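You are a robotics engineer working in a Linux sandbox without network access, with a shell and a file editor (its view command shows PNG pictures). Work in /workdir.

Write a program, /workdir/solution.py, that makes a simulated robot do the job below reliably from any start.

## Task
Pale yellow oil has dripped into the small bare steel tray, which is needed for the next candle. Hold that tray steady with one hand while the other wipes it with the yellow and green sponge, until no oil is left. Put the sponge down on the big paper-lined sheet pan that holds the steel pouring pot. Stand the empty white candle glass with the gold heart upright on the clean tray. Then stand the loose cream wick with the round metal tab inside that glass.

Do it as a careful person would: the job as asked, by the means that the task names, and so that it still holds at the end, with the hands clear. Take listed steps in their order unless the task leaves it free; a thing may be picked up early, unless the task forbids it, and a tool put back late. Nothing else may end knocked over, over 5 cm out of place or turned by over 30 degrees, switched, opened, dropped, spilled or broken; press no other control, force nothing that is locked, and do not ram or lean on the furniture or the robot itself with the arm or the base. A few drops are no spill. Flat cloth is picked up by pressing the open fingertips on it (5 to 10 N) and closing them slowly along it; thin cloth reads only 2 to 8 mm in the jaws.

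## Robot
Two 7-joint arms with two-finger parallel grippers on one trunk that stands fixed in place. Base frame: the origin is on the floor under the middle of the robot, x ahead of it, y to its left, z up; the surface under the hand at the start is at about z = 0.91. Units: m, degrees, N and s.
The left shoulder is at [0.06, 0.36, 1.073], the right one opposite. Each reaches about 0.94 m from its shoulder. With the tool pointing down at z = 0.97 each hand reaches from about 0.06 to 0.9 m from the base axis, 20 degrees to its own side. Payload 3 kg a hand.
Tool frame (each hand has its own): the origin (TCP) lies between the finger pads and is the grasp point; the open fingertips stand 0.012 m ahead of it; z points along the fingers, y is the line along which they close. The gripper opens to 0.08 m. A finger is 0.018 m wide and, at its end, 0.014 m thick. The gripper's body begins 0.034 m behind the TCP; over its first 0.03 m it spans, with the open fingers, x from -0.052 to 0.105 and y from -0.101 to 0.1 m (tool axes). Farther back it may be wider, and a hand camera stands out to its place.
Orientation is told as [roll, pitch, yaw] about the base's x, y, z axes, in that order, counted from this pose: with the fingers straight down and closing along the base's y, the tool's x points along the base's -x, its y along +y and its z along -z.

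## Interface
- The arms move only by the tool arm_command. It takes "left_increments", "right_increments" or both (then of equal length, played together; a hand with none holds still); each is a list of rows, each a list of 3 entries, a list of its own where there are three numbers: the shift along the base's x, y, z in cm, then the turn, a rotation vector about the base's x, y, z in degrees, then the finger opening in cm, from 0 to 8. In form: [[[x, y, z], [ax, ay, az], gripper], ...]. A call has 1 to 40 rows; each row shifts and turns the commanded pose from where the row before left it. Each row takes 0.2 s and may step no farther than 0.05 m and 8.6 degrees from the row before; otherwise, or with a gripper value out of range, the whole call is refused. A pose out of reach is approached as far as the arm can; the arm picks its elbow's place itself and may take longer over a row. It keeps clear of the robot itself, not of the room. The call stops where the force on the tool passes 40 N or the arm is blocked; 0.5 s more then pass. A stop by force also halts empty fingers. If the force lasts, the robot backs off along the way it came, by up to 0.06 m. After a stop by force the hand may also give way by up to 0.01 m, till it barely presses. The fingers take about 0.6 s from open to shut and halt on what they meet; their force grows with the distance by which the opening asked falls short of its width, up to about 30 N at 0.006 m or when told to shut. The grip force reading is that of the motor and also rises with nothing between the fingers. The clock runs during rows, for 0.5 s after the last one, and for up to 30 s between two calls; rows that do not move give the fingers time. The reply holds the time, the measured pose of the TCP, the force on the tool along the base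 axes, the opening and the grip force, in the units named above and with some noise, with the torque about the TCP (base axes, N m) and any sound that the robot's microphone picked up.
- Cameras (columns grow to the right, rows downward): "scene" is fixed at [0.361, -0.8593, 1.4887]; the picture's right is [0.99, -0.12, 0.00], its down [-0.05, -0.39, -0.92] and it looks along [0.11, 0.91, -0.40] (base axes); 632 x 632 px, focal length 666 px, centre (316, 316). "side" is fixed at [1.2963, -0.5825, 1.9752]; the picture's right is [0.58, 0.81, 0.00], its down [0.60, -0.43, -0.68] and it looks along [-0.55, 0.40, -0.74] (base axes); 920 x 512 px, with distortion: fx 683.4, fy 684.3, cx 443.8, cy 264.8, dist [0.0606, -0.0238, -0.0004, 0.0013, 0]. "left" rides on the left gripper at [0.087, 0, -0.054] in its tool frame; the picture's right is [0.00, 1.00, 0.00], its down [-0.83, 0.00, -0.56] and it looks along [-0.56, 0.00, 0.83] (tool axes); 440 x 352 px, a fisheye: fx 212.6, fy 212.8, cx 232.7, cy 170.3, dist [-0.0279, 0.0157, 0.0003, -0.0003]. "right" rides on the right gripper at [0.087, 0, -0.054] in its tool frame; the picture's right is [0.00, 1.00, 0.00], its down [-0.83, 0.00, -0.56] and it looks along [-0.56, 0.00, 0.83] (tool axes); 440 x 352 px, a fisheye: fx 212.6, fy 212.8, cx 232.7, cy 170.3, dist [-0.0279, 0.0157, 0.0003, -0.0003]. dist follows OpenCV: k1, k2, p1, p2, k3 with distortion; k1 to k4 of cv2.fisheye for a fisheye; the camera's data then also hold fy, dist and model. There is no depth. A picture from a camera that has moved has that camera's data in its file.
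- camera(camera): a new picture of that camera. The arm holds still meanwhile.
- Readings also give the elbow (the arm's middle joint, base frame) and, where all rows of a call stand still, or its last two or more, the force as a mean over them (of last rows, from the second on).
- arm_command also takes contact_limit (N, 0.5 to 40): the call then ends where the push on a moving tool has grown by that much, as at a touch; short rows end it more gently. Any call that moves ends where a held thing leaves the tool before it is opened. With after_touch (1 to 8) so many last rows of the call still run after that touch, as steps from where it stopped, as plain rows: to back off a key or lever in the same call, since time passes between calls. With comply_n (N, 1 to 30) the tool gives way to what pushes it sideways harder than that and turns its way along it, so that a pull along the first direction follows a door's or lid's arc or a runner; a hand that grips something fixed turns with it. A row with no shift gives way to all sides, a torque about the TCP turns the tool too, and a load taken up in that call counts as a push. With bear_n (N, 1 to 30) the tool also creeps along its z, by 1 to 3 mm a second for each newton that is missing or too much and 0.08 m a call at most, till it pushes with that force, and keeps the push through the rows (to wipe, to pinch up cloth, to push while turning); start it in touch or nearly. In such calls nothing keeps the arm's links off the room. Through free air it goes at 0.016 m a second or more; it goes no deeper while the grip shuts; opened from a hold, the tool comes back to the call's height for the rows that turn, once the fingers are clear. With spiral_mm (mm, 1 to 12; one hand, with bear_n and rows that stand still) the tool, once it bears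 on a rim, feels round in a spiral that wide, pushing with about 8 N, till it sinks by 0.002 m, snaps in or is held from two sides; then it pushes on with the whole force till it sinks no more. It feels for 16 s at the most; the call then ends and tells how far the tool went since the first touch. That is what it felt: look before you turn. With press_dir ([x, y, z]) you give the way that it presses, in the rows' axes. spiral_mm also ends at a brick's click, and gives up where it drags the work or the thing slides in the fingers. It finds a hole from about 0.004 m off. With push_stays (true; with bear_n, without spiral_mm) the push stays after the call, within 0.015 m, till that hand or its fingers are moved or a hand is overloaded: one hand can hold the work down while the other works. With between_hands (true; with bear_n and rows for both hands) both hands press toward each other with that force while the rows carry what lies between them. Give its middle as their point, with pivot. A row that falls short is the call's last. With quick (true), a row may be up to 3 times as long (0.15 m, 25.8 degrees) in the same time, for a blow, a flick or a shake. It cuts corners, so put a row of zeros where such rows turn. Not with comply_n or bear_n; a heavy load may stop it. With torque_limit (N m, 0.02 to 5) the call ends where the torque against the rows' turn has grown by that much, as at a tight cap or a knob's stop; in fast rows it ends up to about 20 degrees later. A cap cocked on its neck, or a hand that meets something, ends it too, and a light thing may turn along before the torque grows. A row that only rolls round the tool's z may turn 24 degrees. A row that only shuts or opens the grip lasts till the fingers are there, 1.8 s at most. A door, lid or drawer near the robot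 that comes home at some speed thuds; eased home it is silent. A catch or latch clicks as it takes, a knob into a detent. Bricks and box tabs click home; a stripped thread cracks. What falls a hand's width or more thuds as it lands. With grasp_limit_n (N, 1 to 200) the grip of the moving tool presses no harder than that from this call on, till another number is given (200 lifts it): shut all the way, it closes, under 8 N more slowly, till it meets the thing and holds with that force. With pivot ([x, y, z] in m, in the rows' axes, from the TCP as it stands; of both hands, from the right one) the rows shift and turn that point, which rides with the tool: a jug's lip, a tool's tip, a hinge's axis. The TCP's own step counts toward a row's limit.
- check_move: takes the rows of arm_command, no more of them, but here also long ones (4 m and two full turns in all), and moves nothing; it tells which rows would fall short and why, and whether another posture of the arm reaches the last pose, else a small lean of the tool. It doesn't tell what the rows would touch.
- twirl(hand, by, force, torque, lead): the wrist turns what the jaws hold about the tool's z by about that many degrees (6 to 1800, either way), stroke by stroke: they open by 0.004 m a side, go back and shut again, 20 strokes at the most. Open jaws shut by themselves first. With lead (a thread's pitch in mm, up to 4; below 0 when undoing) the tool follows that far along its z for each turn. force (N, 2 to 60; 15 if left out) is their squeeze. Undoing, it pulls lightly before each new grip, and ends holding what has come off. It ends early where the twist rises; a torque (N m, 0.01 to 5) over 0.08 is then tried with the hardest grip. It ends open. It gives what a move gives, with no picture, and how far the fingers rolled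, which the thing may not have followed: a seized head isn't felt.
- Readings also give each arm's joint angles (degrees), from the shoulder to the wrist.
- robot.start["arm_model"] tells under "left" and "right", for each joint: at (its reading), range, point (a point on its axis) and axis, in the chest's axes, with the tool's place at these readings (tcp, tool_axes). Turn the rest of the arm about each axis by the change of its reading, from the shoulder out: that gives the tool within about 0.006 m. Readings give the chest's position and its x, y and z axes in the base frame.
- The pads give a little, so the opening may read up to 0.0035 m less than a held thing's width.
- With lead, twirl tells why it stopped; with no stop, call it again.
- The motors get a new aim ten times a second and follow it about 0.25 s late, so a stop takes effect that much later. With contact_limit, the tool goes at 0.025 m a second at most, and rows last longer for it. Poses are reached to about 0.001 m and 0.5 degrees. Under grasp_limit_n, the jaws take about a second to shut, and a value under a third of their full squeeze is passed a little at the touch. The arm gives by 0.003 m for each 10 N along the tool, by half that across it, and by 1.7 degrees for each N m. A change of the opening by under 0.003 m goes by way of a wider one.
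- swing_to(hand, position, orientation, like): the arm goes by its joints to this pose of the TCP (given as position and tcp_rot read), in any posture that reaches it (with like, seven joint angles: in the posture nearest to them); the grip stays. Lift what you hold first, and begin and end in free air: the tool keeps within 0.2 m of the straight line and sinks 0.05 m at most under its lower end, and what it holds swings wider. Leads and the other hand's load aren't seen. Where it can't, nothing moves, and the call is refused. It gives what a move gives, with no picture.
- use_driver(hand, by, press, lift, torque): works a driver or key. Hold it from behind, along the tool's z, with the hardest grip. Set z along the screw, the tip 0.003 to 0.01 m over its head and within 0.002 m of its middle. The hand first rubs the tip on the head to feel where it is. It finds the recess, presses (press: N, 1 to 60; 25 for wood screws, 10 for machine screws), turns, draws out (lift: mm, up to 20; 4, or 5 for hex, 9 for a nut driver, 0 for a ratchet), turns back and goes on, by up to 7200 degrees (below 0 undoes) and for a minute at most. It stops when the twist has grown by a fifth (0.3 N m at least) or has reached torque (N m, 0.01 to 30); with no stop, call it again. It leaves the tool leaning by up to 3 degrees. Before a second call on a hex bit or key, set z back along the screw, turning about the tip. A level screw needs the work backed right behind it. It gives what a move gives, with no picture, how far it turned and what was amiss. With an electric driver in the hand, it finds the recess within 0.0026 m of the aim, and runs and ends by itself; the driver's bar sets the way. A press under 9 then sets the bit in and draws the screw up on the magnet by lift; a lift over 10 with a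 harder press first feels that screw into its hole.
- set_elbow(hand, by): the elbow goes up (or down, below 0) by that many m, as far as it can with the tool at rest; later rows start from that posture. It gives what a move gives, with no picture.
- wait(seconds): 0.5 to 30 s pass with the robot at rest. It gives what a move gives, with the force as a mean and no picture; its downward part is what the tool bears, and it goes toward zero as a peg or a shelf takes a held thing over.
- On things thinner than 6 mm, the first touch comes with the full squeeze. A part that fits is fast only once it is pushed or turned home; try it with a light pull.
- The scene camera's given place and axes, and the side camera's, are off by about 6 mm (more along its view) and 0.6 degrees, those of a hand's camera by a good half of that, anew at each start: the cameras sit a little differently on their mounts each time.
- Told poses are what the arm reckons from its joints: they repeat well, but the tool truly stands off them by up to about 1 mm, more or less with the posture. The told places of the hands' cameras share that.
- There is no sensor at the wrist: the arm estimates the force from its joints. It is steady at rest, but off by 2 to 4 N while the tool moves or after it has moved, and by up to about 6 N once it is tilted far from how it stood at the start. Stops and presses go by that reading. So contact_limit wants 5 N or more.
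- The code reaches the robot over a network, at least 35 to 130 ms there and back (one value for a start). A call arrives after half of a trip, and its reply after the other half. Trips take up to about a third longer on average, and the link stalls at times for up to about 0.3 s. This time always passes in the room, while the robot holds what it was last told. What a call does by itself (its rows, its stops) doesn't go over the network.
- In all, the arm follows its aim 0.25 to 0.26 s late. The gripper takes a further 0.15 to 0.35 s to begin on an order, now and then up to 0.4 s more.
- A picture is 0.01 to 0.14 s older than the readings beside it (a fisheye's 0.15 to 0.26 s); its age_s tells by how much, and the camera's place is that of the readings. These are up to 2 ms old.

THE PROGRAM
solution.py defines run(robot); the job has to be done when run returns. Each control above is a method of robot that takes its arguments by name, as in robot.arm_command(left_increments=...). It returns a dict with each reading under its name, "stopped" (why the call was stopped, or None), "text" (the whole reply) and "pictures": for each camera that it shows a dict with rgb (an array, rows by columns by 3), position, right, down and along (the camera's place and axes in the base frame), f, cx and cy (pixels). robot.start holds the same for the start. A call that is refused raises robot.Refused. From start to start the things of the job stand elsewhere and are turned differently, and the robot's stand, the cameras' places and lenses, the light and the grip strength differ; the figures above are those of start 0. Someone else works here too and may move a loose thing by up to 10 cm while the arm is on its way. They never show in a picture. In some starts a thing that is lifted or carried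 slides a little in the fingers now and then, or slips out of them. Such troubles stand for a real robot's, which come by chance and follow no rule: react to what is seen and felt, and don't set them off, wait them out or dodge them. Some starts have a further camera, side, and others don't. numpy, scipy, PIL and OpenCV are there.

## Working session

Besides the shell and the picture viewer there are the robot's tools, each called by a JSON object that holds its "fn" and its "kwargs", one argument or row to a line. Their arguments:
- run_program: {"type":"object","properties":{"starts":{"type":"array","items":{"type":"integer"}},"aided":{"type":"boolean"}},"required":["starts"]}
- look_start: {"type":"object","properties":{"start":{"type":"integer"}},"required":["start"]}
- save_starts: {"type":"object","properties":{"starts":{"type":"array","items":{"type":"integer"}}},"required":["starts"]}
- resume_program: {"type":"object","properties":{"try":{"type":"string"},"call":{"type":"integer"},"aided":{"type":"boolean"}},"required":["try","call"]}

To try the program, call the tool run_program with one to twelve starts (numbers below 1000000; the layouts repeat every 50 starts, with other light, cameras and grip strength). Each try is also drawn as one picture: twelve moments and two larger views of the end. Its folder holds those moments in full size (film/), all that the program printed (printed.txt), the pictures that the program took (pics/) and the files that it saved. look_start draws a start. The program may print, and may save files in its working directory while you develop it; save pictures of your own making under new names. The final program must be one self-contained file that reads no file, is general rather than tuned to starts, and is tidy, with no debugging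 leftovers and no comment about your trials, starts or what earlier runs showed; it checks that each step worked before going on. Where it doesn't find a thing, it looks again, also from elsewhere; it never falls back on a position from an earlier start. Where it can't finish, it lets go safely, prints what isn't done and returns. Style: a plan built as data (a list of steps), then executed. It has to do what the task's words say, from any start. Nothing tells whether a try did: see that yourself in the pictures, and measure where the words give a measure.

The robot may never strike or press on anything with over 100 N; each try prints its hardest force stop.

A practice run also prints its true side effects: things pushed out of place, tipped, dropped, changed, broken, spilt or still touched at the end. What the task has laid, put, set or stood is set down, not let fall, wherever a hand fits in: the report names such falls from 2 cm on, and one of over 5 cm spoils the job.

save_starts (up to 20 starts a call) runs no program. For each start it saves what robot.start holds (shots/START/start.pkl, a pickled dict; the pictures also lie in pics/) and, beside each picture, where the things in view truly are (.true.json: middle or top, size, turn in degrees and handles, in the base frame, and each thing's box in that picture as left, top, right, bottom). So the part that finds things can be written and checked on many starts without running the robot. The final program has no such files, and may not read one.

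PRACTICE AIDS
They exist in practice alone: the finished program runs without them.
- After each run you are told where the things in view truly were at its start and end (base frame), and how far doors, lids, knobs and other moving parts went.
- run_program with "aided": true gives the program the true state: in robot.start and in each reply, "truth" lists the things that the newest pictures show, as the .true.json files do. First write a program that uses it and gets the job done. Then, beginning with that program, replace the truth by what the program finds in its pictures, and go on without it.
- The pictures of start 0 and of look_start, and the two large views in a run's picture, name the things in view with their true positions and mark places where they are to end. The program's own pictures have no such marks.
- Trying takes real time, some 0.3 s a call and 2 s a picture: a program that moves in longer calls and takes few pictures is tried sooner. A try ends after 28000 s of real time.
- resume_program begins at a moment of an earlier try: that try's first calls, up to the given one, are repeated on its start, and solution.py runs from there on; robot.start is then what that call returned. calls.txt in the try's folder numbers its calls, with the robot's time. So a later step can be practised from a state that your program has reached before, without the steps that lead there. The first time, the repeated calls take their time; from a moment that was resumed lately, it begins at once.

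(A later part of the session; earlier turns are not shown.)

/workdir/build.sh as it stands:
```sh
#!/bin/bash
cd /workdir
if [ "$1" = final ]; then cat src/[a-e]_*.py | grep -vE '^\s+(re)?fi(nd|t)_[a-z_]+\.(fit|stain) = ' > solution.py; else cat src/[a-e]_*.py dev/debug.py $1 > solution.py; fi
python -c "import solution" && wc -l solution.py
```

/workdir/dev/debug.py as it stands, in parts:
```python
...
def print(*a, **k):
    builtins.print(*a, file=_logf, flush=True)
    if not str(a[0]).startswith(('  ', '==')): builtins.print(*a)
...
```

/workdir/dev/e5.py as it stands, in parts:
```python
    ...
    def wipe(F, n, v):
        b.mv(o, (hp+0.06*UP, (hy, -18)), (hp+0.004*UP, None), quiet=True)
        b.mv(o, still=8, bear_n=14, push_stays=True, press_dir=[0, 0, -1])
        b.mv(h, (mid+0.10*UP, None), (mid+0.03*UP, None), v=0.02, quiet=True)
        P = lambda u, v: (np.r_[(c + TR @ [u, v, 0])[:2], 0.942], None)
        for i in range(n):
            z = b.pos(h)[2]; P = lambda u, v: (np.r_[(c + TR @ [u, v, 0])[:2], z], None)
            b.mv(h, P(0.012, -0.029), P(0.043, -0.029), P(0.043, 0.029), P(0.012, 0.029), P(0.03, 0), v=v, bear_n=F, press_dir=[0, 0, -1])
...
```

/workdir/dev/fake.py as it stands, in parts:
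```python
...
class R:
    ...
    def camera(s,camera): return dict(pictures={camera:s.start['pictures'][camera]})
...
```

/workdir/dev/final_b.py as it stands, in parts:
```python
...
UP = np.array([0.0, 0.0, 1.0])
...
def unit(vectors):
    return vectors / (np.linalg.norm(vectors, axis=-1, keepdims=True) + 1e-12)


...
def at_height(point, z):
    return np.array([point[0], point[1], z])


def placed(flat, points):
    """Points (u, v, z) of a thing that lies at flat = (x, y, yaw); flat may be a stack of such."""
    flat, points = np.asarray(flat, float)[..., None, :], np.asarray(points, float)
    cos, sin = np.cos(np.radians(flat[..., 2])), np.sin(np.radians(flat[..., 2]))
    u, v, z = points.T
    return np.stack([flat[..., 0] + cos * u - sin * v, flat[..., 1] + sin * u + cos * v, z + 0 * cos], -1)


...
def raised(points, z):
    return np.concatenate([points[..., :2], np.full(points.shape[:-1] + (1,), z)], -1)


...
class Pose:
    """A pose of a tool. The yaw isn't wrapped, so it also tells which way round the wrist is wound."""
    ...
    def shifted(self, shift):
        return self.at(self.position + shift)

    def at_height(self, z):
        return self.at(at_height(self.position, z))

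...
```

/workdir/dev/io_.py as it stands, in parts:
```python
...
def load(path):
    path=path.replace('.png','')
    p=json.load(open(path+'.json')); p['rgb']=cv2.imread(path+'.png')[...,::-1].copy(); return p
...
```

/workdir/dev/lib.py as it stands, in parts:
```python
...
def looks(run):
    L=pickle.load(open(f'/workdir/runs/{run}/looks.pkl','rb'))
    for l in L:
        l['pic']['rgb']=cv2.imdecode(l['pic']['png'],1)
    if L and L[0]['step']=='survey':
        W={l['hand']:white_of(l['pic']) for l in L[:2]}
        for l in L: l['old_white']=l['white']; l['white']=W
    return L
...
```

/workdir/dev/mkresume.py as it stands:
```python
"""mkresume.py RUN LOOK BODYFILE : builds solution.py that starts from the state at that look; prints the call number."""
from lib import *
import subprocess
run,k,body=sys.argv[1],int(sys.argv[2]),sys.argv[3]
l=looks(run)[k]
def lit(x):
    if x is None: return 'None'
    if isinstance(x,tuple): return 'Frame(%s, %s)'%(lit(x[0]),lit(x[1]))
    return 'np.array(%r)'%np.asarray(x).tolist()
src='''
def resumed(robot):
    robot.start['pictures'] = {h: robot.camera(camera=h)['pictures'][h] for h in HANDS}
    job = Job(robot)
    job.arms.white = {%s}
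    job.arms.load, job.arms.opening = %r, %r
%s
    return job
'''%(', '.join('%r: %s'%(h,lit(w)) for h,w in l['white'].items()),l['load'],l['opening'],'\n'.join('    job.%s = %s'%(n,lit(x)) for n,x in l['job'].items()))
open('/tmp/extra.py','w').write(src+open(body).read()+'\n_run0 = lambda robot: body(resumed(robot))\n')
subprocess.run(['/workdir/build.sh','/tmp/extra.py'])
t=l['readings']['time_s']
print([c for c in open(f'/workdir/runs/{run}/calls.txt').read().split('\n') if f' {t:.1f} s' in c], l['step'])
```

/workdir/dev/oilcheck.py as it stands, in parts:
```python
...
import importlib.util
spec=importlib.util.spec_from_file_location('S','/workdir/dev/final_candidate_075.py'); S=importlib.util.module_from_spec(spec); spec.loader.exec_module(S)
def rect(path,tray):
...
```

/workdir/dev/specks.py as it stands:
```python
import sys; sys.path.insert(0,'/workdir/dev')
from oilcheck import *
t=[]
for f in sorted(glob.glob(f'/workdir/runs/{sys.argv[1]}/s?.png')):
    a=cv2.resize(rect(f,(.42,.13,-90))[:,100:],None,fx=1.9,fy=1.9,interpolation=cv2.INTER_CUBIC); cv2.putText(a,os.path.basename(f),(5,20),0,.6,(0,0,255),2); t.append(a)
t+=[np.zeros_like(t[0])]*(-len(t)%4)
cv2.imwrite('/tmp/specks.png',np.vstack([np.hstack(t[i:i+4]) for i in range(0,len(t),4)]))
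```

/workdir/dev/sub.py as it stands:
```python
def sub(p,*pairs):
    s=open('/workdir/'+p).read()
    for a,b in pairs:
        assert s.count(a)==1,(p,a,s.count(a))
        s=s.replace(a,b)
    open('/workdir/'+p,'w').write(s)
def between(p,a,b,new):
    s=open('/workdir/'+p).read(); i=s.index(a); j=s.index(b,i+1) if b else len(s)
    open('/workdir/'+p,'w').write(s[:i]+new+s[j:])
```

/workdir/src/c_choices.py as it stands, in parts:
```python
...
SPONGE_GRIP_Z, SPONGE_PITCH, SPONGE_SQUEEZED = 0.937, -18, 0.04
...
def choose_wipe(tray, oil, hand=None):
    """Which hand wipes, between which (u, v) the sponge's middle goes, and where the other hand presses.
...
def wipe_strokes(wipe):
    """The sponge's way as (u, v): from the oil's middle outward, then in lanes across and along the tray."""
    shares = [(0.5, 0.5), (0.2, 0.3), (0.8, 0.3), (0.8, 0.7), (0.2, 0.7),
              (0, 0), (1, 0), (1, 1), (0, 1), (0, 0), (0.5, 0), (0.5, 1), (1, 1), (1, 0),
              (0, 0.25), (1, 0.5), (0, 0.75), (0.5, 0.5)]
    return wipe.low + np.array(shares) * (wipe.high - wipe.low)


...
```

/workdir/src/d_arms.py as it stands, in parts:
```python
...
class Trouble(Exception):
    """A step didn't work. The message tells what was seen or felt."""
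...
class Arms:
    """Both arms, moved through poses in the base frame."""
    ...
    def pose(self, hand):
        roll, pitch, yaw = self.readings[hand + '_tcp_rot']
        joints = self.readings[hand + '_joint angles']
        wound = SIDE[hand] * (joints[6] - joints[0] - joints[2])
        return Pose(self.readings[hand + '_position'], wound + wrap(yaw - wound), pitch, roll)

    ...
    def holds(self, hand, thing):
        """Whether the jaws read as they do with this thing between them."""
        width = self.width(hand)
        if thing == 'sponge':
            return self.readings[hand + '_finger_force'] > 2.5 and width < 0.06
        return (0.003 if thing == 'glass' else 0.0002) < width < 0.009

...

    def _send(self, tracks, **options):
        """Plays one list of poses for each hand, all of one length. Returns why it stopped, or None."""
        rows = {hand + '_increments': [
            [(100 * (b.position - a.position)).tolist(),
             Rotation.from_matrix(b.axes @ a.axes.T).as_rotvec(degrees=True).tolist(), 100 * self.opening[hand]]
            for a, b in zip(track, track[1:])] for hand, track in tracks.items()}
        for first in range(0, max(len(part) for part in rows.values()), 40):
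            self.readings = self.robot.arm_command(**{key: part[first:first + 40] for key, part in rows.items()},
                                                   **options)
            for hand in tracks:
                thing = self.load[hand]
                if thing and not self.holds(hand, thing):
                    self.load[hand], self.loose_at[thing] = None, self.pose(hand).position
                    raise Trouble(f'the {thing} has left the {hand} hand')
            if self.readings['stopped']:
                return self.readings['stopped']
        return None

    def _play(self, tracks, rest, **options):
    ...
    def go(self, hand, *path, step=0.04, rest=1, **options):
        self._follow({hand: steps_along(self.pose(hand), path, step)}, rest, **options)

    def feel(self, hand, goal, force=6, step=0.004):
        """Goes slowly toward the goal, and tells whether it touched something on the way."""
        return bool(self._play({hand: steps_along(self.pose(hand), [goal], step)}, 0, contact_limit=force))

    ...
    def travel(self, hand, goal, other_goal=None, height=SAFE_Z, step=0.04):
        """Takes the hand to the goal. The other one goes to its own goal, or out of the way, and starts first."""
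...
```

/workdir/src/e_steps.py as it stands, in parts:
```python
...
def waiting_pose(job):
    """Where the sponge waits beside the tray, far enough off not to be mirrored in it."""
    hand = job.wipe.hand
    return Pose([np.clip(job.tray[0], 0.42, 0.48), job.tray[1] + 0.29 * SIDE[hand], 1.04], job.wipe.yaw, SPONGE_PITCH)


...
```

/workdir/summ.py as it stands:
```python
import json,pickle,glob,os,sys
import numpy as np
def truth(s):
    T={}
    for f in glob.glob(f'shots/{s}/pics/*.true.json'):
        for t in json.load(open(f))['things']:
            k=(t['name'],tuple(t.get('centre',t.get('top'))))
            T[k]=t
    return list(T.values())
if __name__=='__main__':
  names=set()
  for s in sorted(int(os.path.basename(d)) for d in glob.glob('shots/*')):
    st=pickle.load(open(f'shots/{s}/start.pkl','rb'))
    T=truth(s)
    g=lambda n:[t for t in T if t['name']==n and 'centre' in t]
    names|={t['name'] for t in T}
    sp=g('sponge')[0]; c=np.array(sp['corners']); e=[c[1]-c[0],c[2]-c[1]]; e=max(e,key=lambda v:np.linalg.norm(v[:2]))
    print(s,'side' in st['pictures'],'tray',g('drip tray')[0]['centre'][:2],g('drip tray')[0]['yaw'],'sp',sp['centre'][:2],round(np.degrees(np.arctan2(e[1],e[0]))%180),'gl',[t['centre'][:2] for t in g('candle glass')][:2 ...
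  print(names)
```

```bash
cd /workdir; for k in 38 45 329 222 215; do echo $k $(grep "n[0-9]* .*bear_n" runs/079_start$k/log.txt | tail -n +2 | sed -E 's/.*\[[-0-9.]+, [-0-9.]+, ([0-9.]+)\] \[.*F \[[^,]*, [^,]*, ([-0-9.]+)\].*/\1\/\2/' | tr '\n' ' ') $(grep -c "bear_n.*stopped" runs/079_start$k/log.txt); done; echo; sed -n '/== take_sponge/,/== wipe_tray/p' runs/079_start329/log.txt | cut -c1-220 | head -24; cat runs/070_start329/printed.txt; echo; sed -n '/== hand_wick_over/,$p' runs/079_start38/log.txt | cut -c1-200
```

```text
38 0.9402/5.5 0.9394/5.7 0.9358/8.3 0.935/8.6 0.9332/9.9 0.9331/8.5 0.9322/8.5 0.9317/10.8 0
45 0.9382/5.5 0.9378/4.7 0.9355/7.7 0.9351/8.8 0.9337/9.9 0.9335/9.9 0.9328/8.9 0.9323/10.2 0
329 0.9366/5.4 0.936/4.6 0.9347/6.1 0.9333/7.5 0.9329/7.9 0.9326/6.7 0.9321/6.7 0.9325/6.0 0
222 0.9367/5.5 0.9354/5.8 0.9339/7.2 0.9341/5.8 0.9328/7.8 0.933/8.6 0.9337/5.7 0.9328/7.1 0
215 0.9388/5.5 0.9371/6.5 0.9349/8.0 0.9341/7.4 0.9334/8.3 0.9331/8.7 0.9333/7.3 0.9327/7.7 0

== take_sponge t=2.4 
      6.0 r n7 [0.441, -0.0097, 1.0378] [-31.0, -18.0, 0.0] e0.9 F [0.7, 0.4, -1.7] w 0.08 0.0 q [32, -4, 15, 130, -21, 52, 91]   
      6.0 l n7 [0.3802, 0.4998, 1.2197] [-45.0, -0.0, 0.0] e0.4 F [-0.9, 2.5, 1.4] w 0.08 0.1 q [9, -42, -22, 131, -14, 88, -52]   
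  > find_sponge [4] [0.4441, -0.006, 149.2951] fit 0.98 
      7.2 r n2 [0.4434, -0.006, 0.9636] [-30.0, -18.0, 0.0] e0.9 F [-1.2, 0.3, -1.1] w 0.08 0.1 q [31, 3, 15, 133, -26, 42, 96]   
      9.2 r n7 [0.4442, -0.0063, 0.9363] [-31.0, -18.0, -0.0] e0.8 F [-1.2, -0.2, -0.7] w 0.08 0.1 q [31, 6, 14, 133, -30, 40, 100] ['contact_limit']  
     11.7 r n2 [0.4437, -0.0066, 0.9868] [-31.0, -18.0, 0.0] e0.7 F [1.6, -0.7, -3.1] w 0.0574 2.0 q [31, 0, 15, 132, -25, 45, 95]   
wipe the oil out of the tray: the sponge has left the right hand
     12.9 r n3 [0.4443, -0.0065, 1.0395] [-31.0, -18.0, 0.0] e0.8 F [0.3, 0.4, -2.6] w 0.0421 5.8 q [31, -4, 15, 129, -20, 52, 90]   
== take_sponge t=12.9 
     15.1 r n7 [0.4235, -0.0058, 1.1509] [10.0, 5.0, 0.0] e1.2 F [-0.8, 1.8, 0.0] w 0.08 0.0 q [34, -7, 8, 114, 4, 77, 31]   
     15.1 l n1 [0.3801, 0.4997, 1.2197] [-45.0, -0.0, 0.0] e0.4 F [-1.2, 1.6, 0.1] w 0.08 0.0 q [9, -42, -22, 131, -14, 88, -52]   
  > find_sponge [5] [0.4441, -0.0026, 154.8546] fit 0.99 
     17.4 r n6 [0.4441, -0.0032, 1.036] [-25.0, -18.0, 0.0] e1.2 F [0.5, -0.4, -0.8] w 0.08 0.1 q [31, -4, 16, 130, -21, 49, 85]   
     17.4 l n1 [0.3801, 0.5004, 1.2201] [-45.0, 0.0, -0.0] e0.4 F [-2.1, 1.0, 0.0] w 0.08 0.0 q [9, -41, -22, 131, -14, 88, -52]   
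  > find_sponge [6] [0.4403, -0.001, 155.0571] fit 0.99 
     18.6 r n2 [0.4404, -0.0007, 0.9632] [-25.0, -18.0, -0.0] e0.4 F [-1.4, 1.1, -1.2] w 0.08 0.1 q [30, 2, 16, 134, -27, 41, 92]   
     20.6 r n7 [0.4403, -0.001, 0.9378] [-25.0, -18.0, 0.0] e0.8 F [-0.5, 0.2, -2.4] w 0.08 0.1 q [30, 5, 15, 134, -31, 38, 96] ['contact_limit']  
     23.0 r n2 [0.4402, -0.0006, 0.9859] [-24.0, -18.0, -0.0] e1.2 F [1.4, 0.9, -0.4] w 0.042 5.9 q [30, 0, 16, 133, -24, 43, 89]   
== hold_tray t=23.0 
     26.8 l n9 [0.4141, 0.2537, 1.0175] [-90.0, -18.0, -0.0] e0.7 F [-0.9, 2.4, 0.6] w 0.04 0.0 q [39, -33, -30, 158, 1, 47, -78]   
     26.8 r n15 [0.4209, -0.1132, 1.0394] [89.0, -18.0, 0.0] e1.3 F [2.2, -0.6, -0.6] w 0.042 5.6 q [55, -23, -25, 149, 8, 43, -64]   
     28.4 l n3 [0.4145, 0.2032, 1.0973] [-90.0, -18.0, 0.0] e0.4 F [-1.5, 2.5, -0.5] w 0.04 0.0 q [42, -36, -22, 149, 4, 57, -69]   
     28.4 r n1 [0.4196, -0.1128, 1.04] [90.0, -18.0, 0.0] e0.5 F [-0.2, -0.4, -1.7] w 0.042 5.6 q [55, -23, -25, 149, 8, 42, -64]   
Done.
END t 157.3

== hand_wick_over t=103.9 
    107.5 r n14 [0.4804, -0.1201, 1.0599] [62.0, -45.0, 0.0] e0.4 F [-0.4, 2.6, 0.9] w 0.0016 8.4 q [31, -19, -2, 150, 67, 24, -91]   
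    107.5 l n12 [0.4987, 0.0457, 1.2111] [-104.0, -52.0, 12.0] e0.7 F [-1.2, 5.7, -3.8] w 0.04 0.1 q [79, -26, -47, 129, 36, 43, -89]   
    108.9 l n3 [0.5496, 0.0022, 1.1573] [-104.0, -52.0, 12.0] e0.5 F [0.6, 5.3, -2.8] w 0.04 0.0 q [94, -7, -64, 120, 56, 47, -104]   
    110.4 l n3 [0.4511, 0.0108, 1.1443] [-103.0, -52.0, 12.0] e1.1 F [-0.3, 5.5, -1.6] w 0.04 0.0 q [83, -26, -44, 140, 44, 30, -94]   
  > refit_wick [18, 19] z[0.161, 0.778, 0.607] fit [0.4, -0.1, -1.14, 1.84, -0.53, 0.32, -2.44]  T[]
    112.9 l n7 [0.5021, -0.0339, 1.1208] [-107.0, -52.0, 14.0] e1.0 F [0.6, 5.4, -3.0] w 0.04 0.0 q [99, -10, -62, 127, 60, 37, -108]   
    116.3 l shut in 3.4 s [0.5014, -0.0342, 1.1202] w 0.0011 20.5
    119.4 r n3 [0.4651, -0.1519, 1.0951] [63.0, -45.0, 1.0] e0.8 F [-0.8, 1.7, 0.3] w 0.0295 0.1 q [26, -28, -3, 153, 57, 30, -84]   
== hang_wick_over_glass t=119.4 
    122.8 l n13 [0.4259, 0.0564, 1.1602] [-41.0, -0.0, 10.0] e0.7 F [0.2, -0.1, 1.5] w 0.0029 7.6 q [47, -15, -3, 122, -11, 73, 6]   
    122.8 r n7 [0.4203, -0.1388, 1.1] [85.0, -50.0, -0.0] e0.8 F [-0.9, 0.2, 2.5] w 0.08 0.1 q [31, -32, -12, 154, 56, 47, -100]   
    124.6 l n5 [0.4255, 0.1385, 1.1597] [-33.0, 0.0, 10.0] e0.9 F [-0.4, -1.8, -0.5] w 0.0029 7.4 q [44, -23, -7, 130, -13, 74, 8]   
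  > refit_wick [20] z[-0.049, -0.054, 0.997] fit [0.33, -0.24, 4.26, -2.9, -0.67, -4.33, -1.2]  T[]
  > find_glass [20] [0.4237, 0.1267] fit [0.84, -0.51] 
    126.0 l n1 [0.4285, 0.1328, 1.16] [-33.0, 1.0, 6.0] e0.6 F [0.3, 0.1, 0.9] w 0.0029 6.9 q [45, -22, -9, 128, -10, 75, 6]   
  > refit_wick [21] z[-0.117, -0.026, 0.993] fit [0.47, -2.2, -2.43, -1.8, -4.86, -4.74, 2.69]  T[]
  > find_glass [21] [0.4209, 0.1271] fit [0.85, -0.26] 
    127.3 l n1 [0.4242, 0.1331, 1.1605] [-33.0, 6.0, 1.0] e1.3 F [-2.2, 2.3, 0.4] w 0.0029 7.1 q [45, -20, -11, 125, -5, 80, 3]   
  > refit_wick [22] z[0.026, -0.015, 1.0] fit [0.51, -2.18, -1.63, -0.18, 1.79, 0.05, 0.42]  T[]
  > find_glass [22] [0.4211, 0.1275] fit [0.84, -0.22] 
    129.3 r n4 [0.4211, 0.0081, 1.0697] [85.0, -50.0, 0.0] e0.7 F [-1.1, -0.4, 2.9] w 0.08 0.0 q [44, -14, -2, 143, 74, 33, -103]   
  > refit_wick [23] z[0.086, -0.061, 0.994] fit [0.34, 2.41, -1.62, 4.43, 4.34, -0.03, -12.19]  T[]
    130.9 r n4 [0.4208, -0.14, 1.1009] [85.0, -50.0, 0.0] e1.3 F [-1.2, 1.1, 1.8] w 0.08 0.0 q [31, -32, -12, 154, 55, 47, -100]   
== stand_wick_in_glass t=130.9 
    132.7 l n5 [0.4269, 0.1335, 1.0808] [-32.0, -0.0, 1.0] e0.4 F [-0.3, 1.6, -0.2] w 0.0029 7.2 q [44, -21, -11, 139, -5, 61, 3]   
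  > refit_wick [24] z[-0.003, 0.006, 1.0] fit [0.46, -1.29, -6.15, 1.62, -0.39, 0.05, 0.01]  T[]
  > find_glass [24] [0.4227, 0.1268] fit [0.86, -0.17] 
    134.0 l n1 [0.4216, 0.1258, 1.0754] [-33.0, -1.0, 5.0] e0.2 F [-0.9, -0.2, 0.0] w 0.0029 7.3 q [44, -20, -8, 139, -9, 60, 7]   
    138.7 l n29 [0.4218, 0.1267, 1.0563] [-33.0, -1.0, 5.0] e9.1 F [-1.2, -1.1, 0.3] w 0.0029 7.2 q [43, -19, -8, 141, -9, 57, 7] ['contact_limit'] stopped in row 20 (left hand): touch, as far along a
    139.9 l n3 [0.421, 0.126, 1.0608] [-33.0, -1.0, 5.0] e1.2 F [-0.7, 0.8, 0.6] w 0.0029 7.1 q [43, -20, -8, 141, -9, 58, 7]   
    142.2 l n14 [0.4222, 0.1257, 1.0545] [-33.0, -1.0, 5.0] e7.3 F [-2.0, 0.5, 0.4] w 0.0029 7.4 q [43, -19, -8, 142, -9, 57, 8] ['contact_limit'] stopped in row 9 (left hand): touch, as far along as 
    143.4 l n3 [0.4222, 0.1261, 1.0585] [-33.0, -1.0, 5.0] e0.4 F [-0.3, 0.2, -0.1] w 0.0029 7.2 q [43, -19, -8, 141, -9, 57, 8]   
    145.2 l n12 [0.422, 0.1258, 1.0555] [-33.0, -1.0, 5.0] e8.3 F [-0.2, -0.6, 1.0] w 0.0029 7.1 q [43, -19, -8, 142, -9, 57, 8] ['contact_limit'] stopped in row 5 (left hand): touch, as far along as 
    146.4 l n3 [0.4219, 0.126, 1.0594] [-33.0, -1.0, 5.0] e0.2 F [-0.7, -0.3, 0.3] w 0.0029 7.1 q [43, -19, -8, 141, -9, 57, 8]   
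    148.3 l n13 [0.4222, 0.126, 1.0554] [-33.0, -1.0, 5.0] e8.2 F [-0.8, 2.0, -0.5] w 0.0029 7.1 q [43, -19, -8, 142, -9, 57, 8] ['contact_limit'] stopped in row 7 (left hand): touch, as far along as 
    168.6 l n4 [0.4194, 0.1225, 1.1056] [-33.0, -1.0, 5.0] e0.5 F [-1.5, 0.5, 0.2] w 0.0571 0.1 q [43, -22, -7, 136, -8, 65, 7]   
== check_wick_in_glass t=168.6 
    171.6 l n2 [0.411, 0.0811, 1.125] [-33.0, -0.0, 0.0] e0.3 F [-1.4, -0.5, 0.8] w 0.0571 0.1 q [45, -19, -6, 131, -2, 67, 7]   
    171.6 r n11 [0.3794, -0.4999, 1.2199] [45.0, -0.0, -0.0] e0.6 F [0.3, 0.7, 1.7] w 0.08 0.1 q [-11, -38, -8, 132, -5, 85, -62]   
    173.1 l n3 [0.4595, 0.1567, 1.1254] [-33.0, -0.0, 0.0] e0.5 F [-2.0, 1.2, 0.8] w 0.0571 0.2 q [40, -20, -12, 131, -4, 68, -2]   
    173.1 r n1 [0.3806, -0.5003, 1.2201] [45.0, 0.0, 0.0] e0.7 F [-0.2, 0.0, 0.5] w 0.08 0.0 q [-11, -37, -8, 131, -5, 86, -62]   
  > find_glass [25, 26] [0.4233, 0.1268] fit [0.8, -0.38] 
  > find_wick_in_glass [25, 26] tab[0.4401, 0.1497, 0.931] z[-0.0, -0.08, 1.0] x[0.45, 0.89, 0.08] mid[0.4418, 0.1469, 1.0065] fit [0.27, 0.37] 
== put_back t=173.1 
== clear_hands t=173.1 
    178.1 l n10 [0.3793, 0.4996, 1.2204] [-45.0, 0.0, 0.0] e0.9 F [0.3, 0.2, -1.4] w 0.0571 0.0 q [28, -49, -33, 130, -24, 93, -41]   
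    178.1 r n1 [0.38, -0.5, 1.2197] [45.0, -0.0, 0.0] e0.3 F [-1.3, -0.3, 0.5] w 0.08 0.1 q [-11, -38, -8, 131, -5, 86, -63]   
Done.
END t 178.1
```

View /workdir/runs/079_start38/film.png

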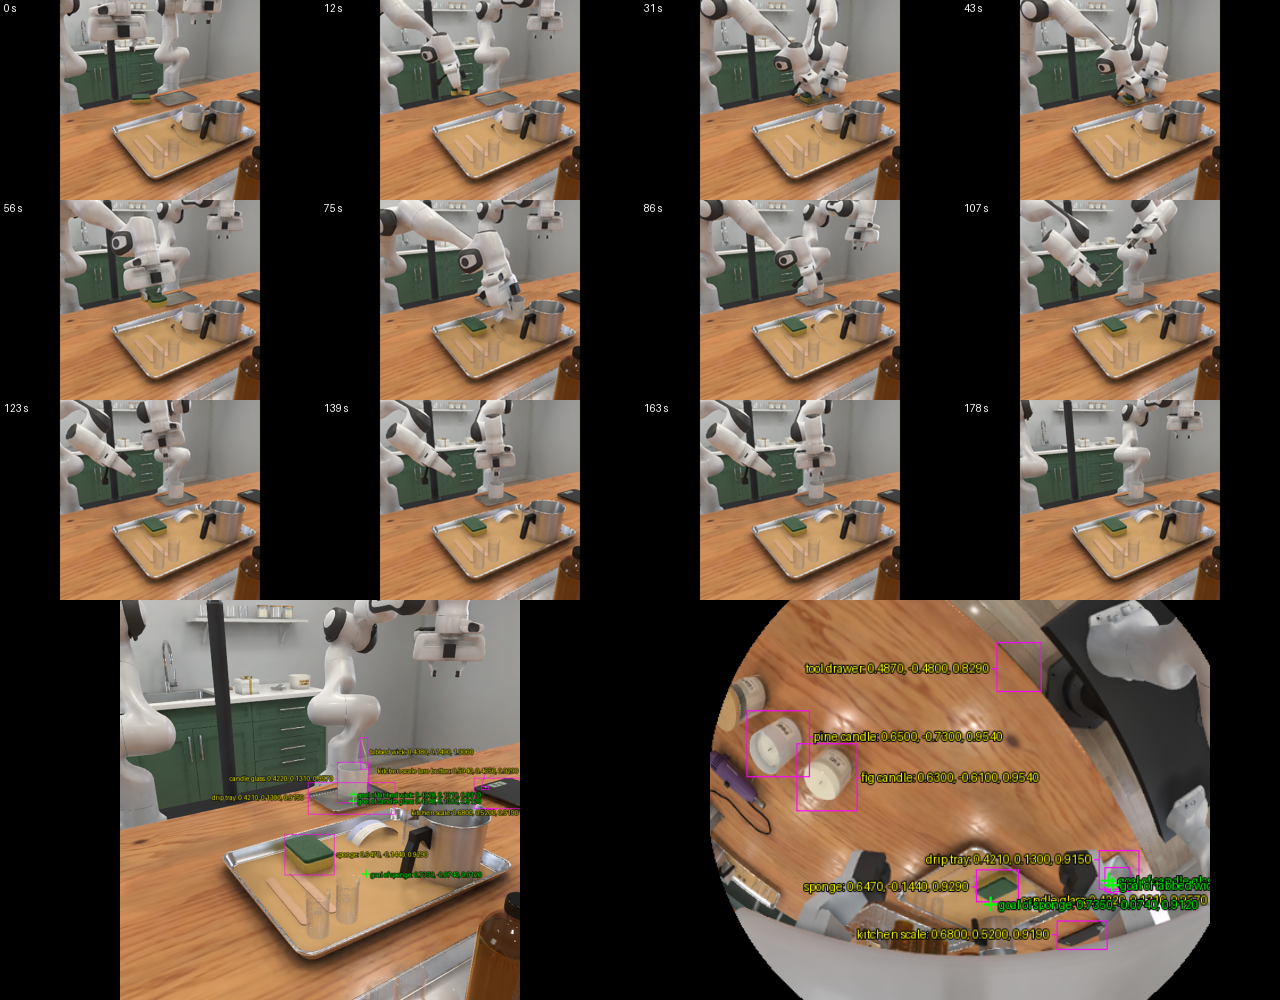

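```bash
cd /workdir; sed -n 4,16p runs/079_start329/calls.txt; ls runs/079_start329/film; grep -l "sponge has left" runs/*/printed.txt; for f in $(grep -l "sponge has left" runs/*/log.txt); do echo $f; grep -B1 -A2 "sponge has left" $f | cut -c1-170; done; cd dev; python - <<'E'
from lib import *
L=looks('079_start329')
t=[cv2.imdecode(L[i]['pic']['png'],1)[...,::-1] for i in (4,5,6)]
import glob
f=sorted(glob.glob('/workdir/runs/079_start329/film/*.png'))[1]; im=cv2.imread(f); im=cv2.resize(im,(int(im.shape[1]*352/im.shape[0]),352))
cv2.imwrite('/tmp/s.png',np.hstack(t+[im])); print(f)
E
```

```text
4 6.0 s arm_command
5 6.1 s camera
6 7.2 s arm_command
7 9.2 s arm_command
8 10.6 s arm_command
9 11.7 s arm_command
10 12.9 s arm_command
11 15.1 s arm_command
12 15.2 s camera
13 17.4 s arm_command
14 17.5 s camera
15 18.6 s arm_command
16 20.6 s arm_command
00_0s.png
01_12s.png
02_28s.png
03_42s.png
04_56s.png
05_75s.png
06_86s.png
07_106s.png
08_121s.png
09_139s.png
10_165s.png
11_181s.png
runs/039_start51/printed.txt
runs/039_start54/printed.txt
runs/039_start61/printed.txt
runs/040_start54/printed.txt
runs/040_start61/printed.txt
runs/040_start62/printed.txt
runs/040_start66/printed.txt
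runs/079_start329/printed.txt
runs/039_start51/log.txt
     56.4 l n10 [0.4877, 0.2227, 1.1215] [-81.0, -15.0, -0.0] e313.4 F [2.3, -0.6, -0.9] w 0.04 0.0 q [33, -23, -18, 136, 6, 59, -67]   
put the sponge down on the sheet pan: the sponge has left the right hand
== put_sponge_on_pan t=56.4 sp[0.551, -0.167, 0.926] y0.942 t tr[0.52, 0.13, 0.915] y-90.0 t0 gl[0.816, -0.009, 0.956] y-91.0 t0 wi[0.849, -0.077, 0.918] y-91.0 t93 gl[0.
     59.5 r n11 [0.5314, -0.1592, 1.15] [10.0, 5.0, 0.0] e0.7 F [-0.9, -1.7, -0.3] w 0.08 0.0 q [2, -6, 19, 112, 3, 77, 10]   
runs/039_start54/log.txt
     46.5 l n10 [0.4204, 0.2172, 1.1207] [-106.0, -14.0, 0.0] e302.4 F [0.0, 0.9, -1.3] w 0.04 0.0 q [45, -34, -26, 142, 0, 67, -82]   
put the sponge down on the sheet pan: the sponge has left the right hand
== put_sponge_on_pan t=46.5 sp[0.476, -0.169, 0.926] y0.942 t tr[0.415, 0.118, 0.915] y-122.0 t0 gl[0.716, -0.009, 0.956] y-91.0 t0 wi[0.749, -0.077, 0.918] y-91.0 t93 gl
     49.0 r n6 [0.4554, -0.1601, 1.15] [10.0, 5.0, -0.0] e0.7 F [-0.2, 0.7, -1.5] w 0.0801 0.1 q [7, -18, 16, 125, 6, 77, 11]   
runs/039_start61/log.txt
     47.1 l n9 [0.4873, 0.2744, 1.1241] [-80.0, -14.0, 0.0] e267.6 F [-0.6, 1.1, -0.2] w 0.0399 0.0 q [25, -25, -17, 137, 6, 62, -73]   
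put the sponge down on the sheet pan: the sponge has left the right hand
== put_sponge_on_pan t=47.1 sp[0.523, -0.109, 0.926] y0.942 t tr[0.52, 0.18, 0.915] y-90.0 t0 gl[0.816, 0.041, 0.956] y-91.0 t0 wi[0.849, -0.027, 0.918] y-91.0 t93 gl[0.8
     49.8 r n9 [0.5087, -0.1036, 1.1498] [10.0, 5.0, 0.0] e0.2 F [1.0, -1.4, -2.3] w 0.0799 0.1 q [16, -5, 12, 112, 2, 77, 17]   
runs/040_start54/log.txt
     16.9 r n3 [0.44, -0.1557, 1.0256] [54.0, -18.0, -0.0] e30.2 F [0.1, -1.3, -0.5] w 0.04 0.1 q [22, -23, 4, 155, 18, 33, -40]   
wipe the oil out of the tray: the sponge has left the right hand
== take_sponge t=16.9 sp[0.436, -0.159, 0.926] y0.942 t tr[0.415, 0.118, 0.915] y-122.0 t0 gl[0.716, -0.009, 0.956] y-91.0 t0 wi[0.749, -0.077, 0.918] y-91.0 t93 gl[0.718
     19.2 r n8 [0.4199, -0.1559, 1.1504] [10.0, 5.0, 0.0] e0.5 F [0.7, 0.8, -0.9] w 0.0801 0.0 q [8, -24, 17, 130, 8, 78, 12]   
runs/040_start61/log.txt
     17.4 r n9 [0.4832, -0.1248, 1.0133] [38.0, -18.0, 0.0] e30.1 F [0.3, -0.7, -1.6] w 0.0399 0.1 q [20, -13, 8, 148, 10, 27, -16]   
wipe the oil out of the tray: the sponge has left the right hand
     18.4 r n2 [0.4832, -0.1248, 1.0407] [38.0, -18.0, 0.0] e0.7 F [1.4, -1.1, -2.9] w 0.0399 0.0 q [20, -16, 8, 146, 9, 31, -16]   
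== take_sponge t=18.4 sp[0.48, -0.126, 0.926] y0.942 t tr[0.52, 0.18, 0.915] y-90.0 t0 gl[0.816, 0.041, 0.956] y-91.0 t0 wi[0.849, -0.027, 0.918] y-91.0 t93 gl[0.818, 0.1
runs/040_start62/log.txt
     23.9 r n3 [0.4405, -0.1296, 1.0099] [87.0, -18.0, -0.0] e48.3 F [-2.0, 0.7, -1.6] w 0.0399 0.1 q [23, -16, 4, 149, 26, 40, -77]   
wipe the oil out of the tray: the sponge has left the right hand
     24.9 r n2 [0.4405, -0.1296, 1.0395] [87.0, -18.0, 0.0] e0.5 F [-1.4, -2.6, -3.5] w 0.0399 0.0 q [22, -19, 4, 147, 24, 45, -75]   
== take_sponge t=24.9 sp[0.443, -0.124, 0.926] y0.942 t tr[0.47, 0.18, 0.915] y-90.0 t0 gl[0.766, 0.041, 0.956] y-91.0 t0 wi[0.799, -0.027, 0.918] y-91.0 t93 gl[0.768, 0.
runs/040_start66/log.txt
     18.9 l n14 [0.3643, 0.038, 1.0166] [-89.0, -18.0, -0.0] e394.1 F [0.4, -0.7, 1.0] w 0.0398 0.1 q [39, -19, 5, 151, 24, 37, -62]   
wipe the oil out of the tray: the sponge has left the left hand
     20.1 l n2 [0.3644, 0.0383, 1.04] [-89.0, -18.0, -0.0] e0.3 F [0.3, -1.5, 0.5] w 0.0398 0.0 q [38, -21, 5, 149, 22, 41, -60]   
== take_sponge t=20.1 sp[0.359, 0.025, 0.933] y0.955 t tr[0.429, 0.136, 0.915] y62.0 t0 gl[0.716, -0.009, 0.956] y-91.0 t0 wi[0.749, -0.077, 0.918] y-91.0 t93 gl[0.718, 0
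runs/079_start329/log.txt
     11.7 r n2 [0.4437, -0.0066, 0.9868] [-31.0, -18.0, 0.0] e0.7 F [1.6, -0.7, -3.1] w 0.0574 2.0 q [31, 0, 15, 132, -25, 45, 95]   
wipe the oil out of the tray: the sponge has left the right hand
     12.9 r n3 [0.4443, -0.0065, 1.0395] [-31.0, -18.0, 0.0] e0.8 F [0.3, 0.4, -2.6] w 0.0421 5.8 q [31, -4, 15, 129, -20, 52, 90]   
== take_sponge t=12.9 
/workdir/runs/079_start329/film/01_12s.png
```

View /tmp/s.png

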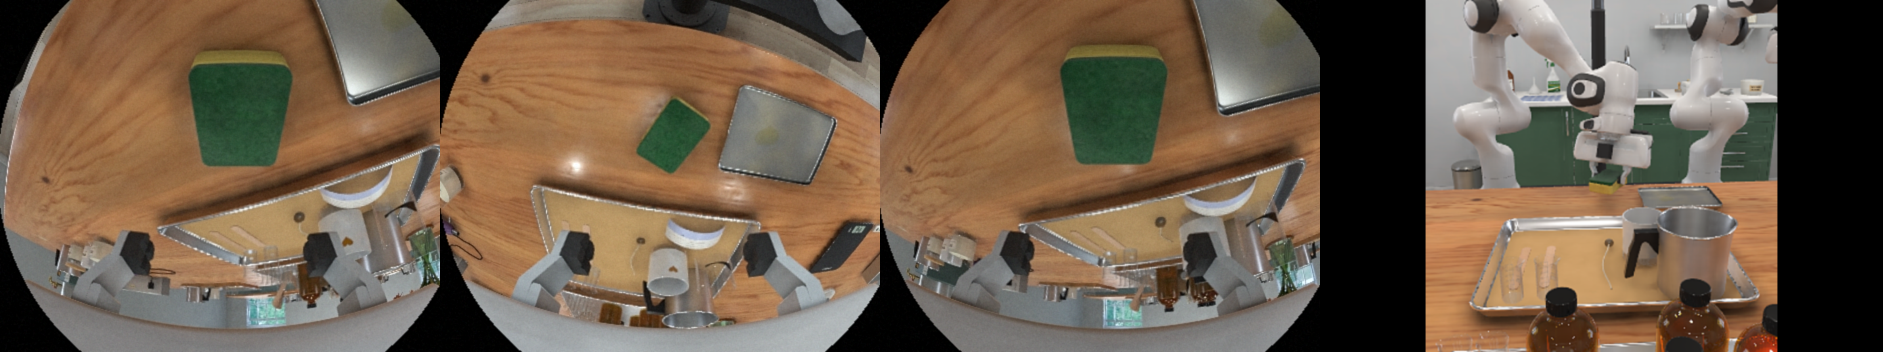

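```bash
cd /workdir/dev; python - <<'E'
from sub import sub
sub('src/d_arms.py',("""            for hand in tracks:
                thing = self.load[hand]
                if thing and not self.holds(hand, thing):
                    self.load[hand], self.loose_at[thing] = None, self.pose(hand).position
                    raise Trouble(f'the {thing} has left the {hand} hand')
            if self.readings['stopped']:
                return self.readings['stopped']
        return None
""","""            stopped = self.readings['stopped']
            for hand in tracks:
                self._check_load(hand)
            if stopped:
                return stopped
        return None
"""),("""    def _send(self, tracks, **options):
""",'''    def _check_load(self, hand):
        """The jaws may give for a moment and still hold, so a load counts as lost only at a second reading."""
        thing = self.load[hand]
        if thing and not self.holds(hand, thing):
            self.readings = self.robot.wait(seconds=1.5)
            if not self.holds(hand, thing):
                self.load[hand], self.loose_at[thing] = None, self.pose(hand).position
                raise Trouble(f'the {thing} has left the {hand} hand')

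    def _send(self, tracks, **options):
'''))
E
cd /workdir; python - <<'E'
import sys; sys.path.insert(0,'/workdir/dev')
from oilcheck import *
t=[]
for k,tray in ((38,(.42,.13,-90)),(45,(.47,.13,-90))):
  for r in ('075','079'):
    fs=[f for f in sorted(glob.glob(f'/workdir/runs/{r}_start{k}/pics/*.png')) if not os.path.basename(f).startswith('000')]
    a=cv2.resize(rect(fs[6],tray)[:,100:],None,fx=1.9,fy=1.9,interpolation=cv2.INTER_CUBIC); cv2.putText(a,f'{k} '+('6 N' if r=='075' else 'adapted press'),(5,20),0,.6,(0,0,255),2); t.append(a)
cv2.imwrite('/tmp/cmp.png',np.hstack(t))
E
cat > /tmp/extra.py <<'E'

_holds0, _fake = Arms.holds, {'sponge': 3, 'glass': 3, 'wick': 4}
def _holds(self, hand, thing):
    _fake[thing] -= 1
    if _fake[thing] in (0, -12):
        print('faked one bad reading', thing, self.readings['time_s']); return False
    return _holds0(self, hand, thing)
Arms.holds = _holds
E
./build.sh /tmp/extra.py
```

```text
1580 solution.py
```

View /tmp/cmp.png

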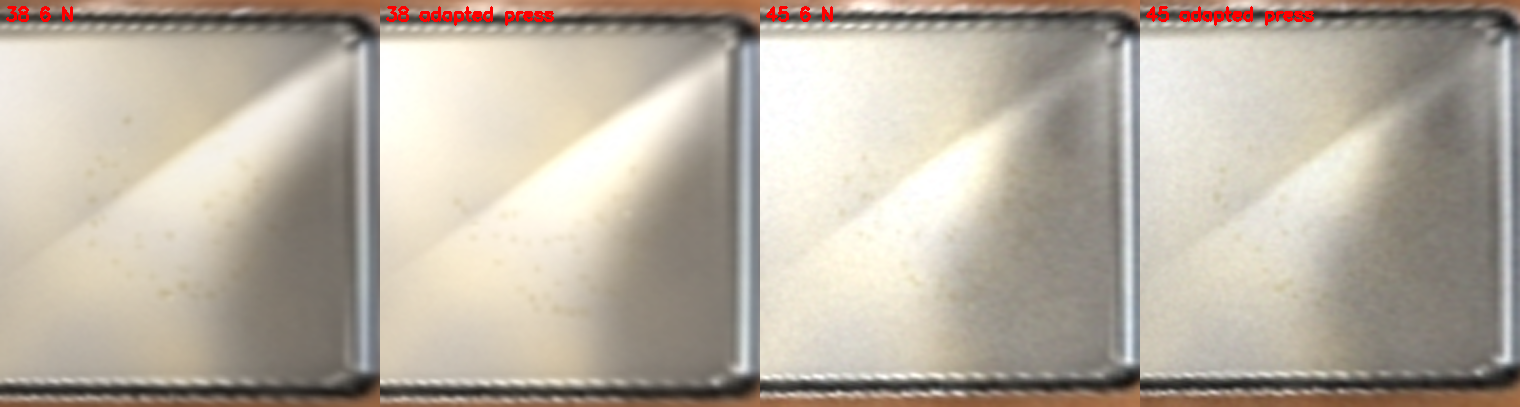

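```bash
cd /workdir/dev; cat > x_specks.py <<'E'
_holds0, _fake = Arms.holds, {'sponge': 3}
def _holds(self, hand, thing):
    _fake[thing] -= 1
    if _fake[thing] in (0, -6):
        print('faked one bad reading', thing, self.readings['time_s']); return False
    return _holds0(self, hand, thing)
Arms.holds = _holds
def body(job):
    import json
    arms, robot = job.arms, job.arms.robot
    job.oil = np.array([[-0.052, -0.013], [-0.01, 0.019], [-0.031, 0.003]])
    job.wipe = wipe = choose_wipe(job.tray, job.oil, 'right')
    print('wipe', wipe.low, wipe.high, job.tray)
    at = arms.pose('left')
    def shot(name):
        arms.go('right', waiting_pose(job))
        arms.travel('left', at, waiting_pose(job), height=1.01)
        p = robot.camera(camera='left')['pictures']['left']
        cv2.imwrite(f'{name}.png', p['rgb'][..., ::-1])
        json.dump({a: (np.asarray(b).tolist()) for a, b in p.items() if a != 'rgb'}, open(f'{name}.json', 'w'))
    def hold():
        hold = job.wipe.hold
        arms.travel('left', hold.shifted(0.018 * UP), waiting_pose(job), height=0.98)
        arms.feel('left', hold.shifted(-0.007 * UP), 5)
        arms.go('left', rest=6, bear_n=12, push_stays=True, press_dir=[0, 0, -1])
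    shot('s0')
    for k, (pitch, roll) in enumerate(((-10, 0), (8, 0), (0, 10), (0, -10))):
        hold()
        poses = [Pose(point, wipe.yaw, SPONGE_PITCH + pitch, roll) for point in placed(job.tray, raised(wipe_strokes(wipe), SPONGE_GRIP_Z + 0.002))]
        outward = 0.04 * unit(at_height(poses[0].position - wipe.hold.position, 0))
        try:
            arms.go('right', poses[0].shifted(outward + 0.05 * UP), poses[0].shifted(0.02 * UP), step=0.03, rest=0)
            arms.feel('right', poses[0].shifted(-0.003 * UP), 5)
            arms.go('right', rest=5, bear_n=7, press_dir=[0, 0, -1])
            for part in (poses[5:10], poses[10:14], poses[14:]):
                z = max(arms.pose('right').position[2], 0.936)
                arms.go('right', *(pose.at_height(z) for pose in part), step=0.014, rest=0, bear_n=7, press_dir=[0, 0, -1], slack=0.06)
        except Trouble as t:
            print('trouble', k, t)
        arms.go('right', arms.pose('right').at_height(0.97), poses[-1].shifted(outward + 0.06 * UP))
        shot(f's{k + 1}')
E
python mkresume.py 076_start38 11 x_specks.py
```

```text
1628 solution.py
['36 54.1 s arm_command'] 
```

{"fn": "resume_program", "kwargs": {
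  "try": "076_start38",
  "call": 36
}}

```text
start 38: the program ran to its end; ended at 162 s after 59 calls; force stops 0; side effects: sponge is still touched; picture: runs/080_start38/film.png
truly, at the start (base frame, m): sponge middle [0.349, -0.045, 0.926]; drip tray middle [0.42, 0.13, 0.915], turned -90.0 degrees; front sheet pan top [0.735, -0.074, 0.912], turned -91.0 degrees; candle glass middle [0.716, -0.009, 0.956], turned -91.0 degrees; drip tray top [0.423, 0.13, 0.912], turned -90.0 degrees; tabbed wick middle [0.749, -0.077, 0.918], turned -91.0 degrees; stirring stick middle [0.74, -0.244, 0.914], turned -3.0 degrees; stirring stick middle [0.738, -0.193, 0.914], turned -2.0 degrees; sheet pan middle [0.735, -0.074, 0.923], turned -91.0 degrees; beaker middle [0.834, -0.186, 0.947], turned 95.0 degrees; beaker middle [0.838, -0.243, 0.947], turned 95.0 degrees; parchment liner middle [0.743, -0.074, 0.914], its own corners [[0.59, 0.137, 0.913], [0.585, -0.281, 0.913], [0.889, -0.263, 0.932], [0.893, 0.111, 0.93]], 100% lying open; curled label strip middle [0.632, 0.031, 0.927], turned -91.0 degrees; candle glass middle [0.718, 0.093, 0.956], turned -91.0 degrees
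truly, at the end (base frame, m): sponge middle [0.421, -0.157, 1.027]; drip tray middle [0.42, 0.13, 0.915], turned -90.0 degrees; front sheet pan top [0.735, -0.074, 0.912], turned -91.0 degrees; candle glass middle [0.716, -0.009, 0.956], turned -91.0 degrees; drip tray top [0.423, 0.13, 0.912], turned -90.0 degrees; tabbed wick middle [0.749, -0.077, 0.918], turned -91.0 degrees; curled label strip middle [0.632, 0.031, 0.927], turned -91.0 degrees; candle glass middle [0.718, 0.093, 0.956], turned -91.0 degrees; stirring stick middle [0.738, -0.193, 0.914], turned -2.0 degrees; sheet pan middle [0.735, -0.074, 0.923], turned -91.0 degrees; stirring stick middle [0.74, -0.244, 0.914], turned -3.0 degrees; parchment liner middle [0.743, -0.074, 0.914], its own corners [[0.59, 0.137, 0.913], [0.585, -0.281, 0.913], [0.889, -0.263, 0.932], [0.893, 0.111, 0.93]], 100% lying open; kitchen scale tare button middle [0.594, 0.465, 0.929], slid to -0.0 (shut 0.0, open 0.002); beaker middle [0.834, -0.186, 0.947], turned 95.0 degrees; pouring pot middle [0.819, 0.03, 0.972], turned 89.0 degrees; beaker middle [0.838, -0.243, 0.947], turned 95.0 degrees
truly, parts that move: kitchen scale tare button slides from 0 (shut) to 2 (open) mm: -0 at the start, -0 to -0 on the way, -0 at the end
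wipe [-0.04  -0.024] [-0.021  0.024] [ 0.42069287  0.12975133 90.12362514]
faked one bad reading sponge 58.2
faked one bad reading sponge 76.1
END t 162.1
```

```bash
cd /workdir; ./build.sh final; python dev/specks.py 080_start38; grep -c wait runs/080_start38/calls.txt; grep " r n.*bear_n\|trouble" runs/080_start38/log.txt | cut -c1-105
```

```text
1489 solution.py
2
     70.1 r n0 [0.4214, 0.0995, 0.9399] [90.0, -28.0, -0.0] e2.8 F [-0.9, 2.1, 5.6] w 0.0426 6.5 q [39, 1
     73.5 r n14 [0.4435, 0.0902, 0.9375] [90.0, -28.0, 0.0] e2.7 F [-3.1, 1.9, 8.7] w 0.0428 6.5 q [36, 1
     78.2 r n10 [0.4448, 0.1086, 0.937] [90.0, -28.0, 0.0] e0.5 F [-2.6, 2.2, 5.5] w 0.0428 6.5 q [36, 14
     80.4 r n8 [0.421, 0.0987, 0.9364] [90.0, -28.0, -0.0] e0.8 F [-3.1, -0.5, 7.2] w 0.0428 6.4 q [36, 1
     97.7 r n0 [0.4211, 0.099, 0.9406] [90.0, -10.0, 0.0] e1.7 F [-0.9, 0.3, 6.1] w 0.0426 6.5 q [31, 13,
    101.1 r n14 [0.4439, 0.0901, 0.937] [90.0, -10.0, -0.0] e3.7 F [-4.4, 1.9, 7.3] w 0.0428 6.1 q [29, 1
    103.7 r n10 [0.4447, 0.1092, 0.937] [90.0, -10.0, 0.0] e0.4 F [-3.2, 1.3, 7.8] w 0.0428 6.6 q [30, 17
    105.9 r n8 [0.4213, 0.0983, 0.9364] [90.0, -10.0, 0.0] e1.2 F [-2.8, -2.3, 5.8] w 0.0428 7.1 q [30, 1
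    123.1 r n0 [0.4208, 0.0989, 0.9401] [90.0, -18.0, 10.0] e1.7 F [-0.1, 0.3, 5.2] w 0.0426 6.5 q [31, 1
    126.5 r n14 [0.4446, 0.0907, 0.9376] [91.0, -18.0, 10.0] e2.7 F [-3.3, 0.5, 5.7] w 0.0424 5.7 q [29, 
    129.1 r n10 [0.4436, 0.1088, 0.9371] [90.0, -18.0, 10.0] e1.2 F [-2.5, 1.4, 8.4] w 0.0424 5.8 q [30, 
    131.3 r n8 [0.4212, 0.0983, 0.9374] [90.0, -18.0, 10.0] e1.1 F [-2.8, -1.1, 7.7] w 0.0424 6.2 q [30, 
    148.4 r n0 [0.4207, 0.0992, 0.9416] [90.0, -18.0, -10.0] e2.4 F [0.0, 0.1, 6.0] w 0.0424 6.2 q [27, 1
    151.8 r n14 [0.4446, 0.0905, 0.9375] [90.0, -18.0, -10.0] e4.2 F [-3.9, 0.8, 6.1] w 0.0428 6.5 q [25,
    154.4 r n10 [0.4445, 0.1082, 0.9368] [90.0, -18.0, -10.0] e1.0 F [-3.0, 1.1, 7.5] w 0.0428 6.5 q [27,
    156.6 r n8 [0.4213, 0.0988, 0.9354] [90.0, -18.0, -10.0] e1.6 F [-4.0, -1.2, 7.8] w 0.0428 6.7 q [27,
```

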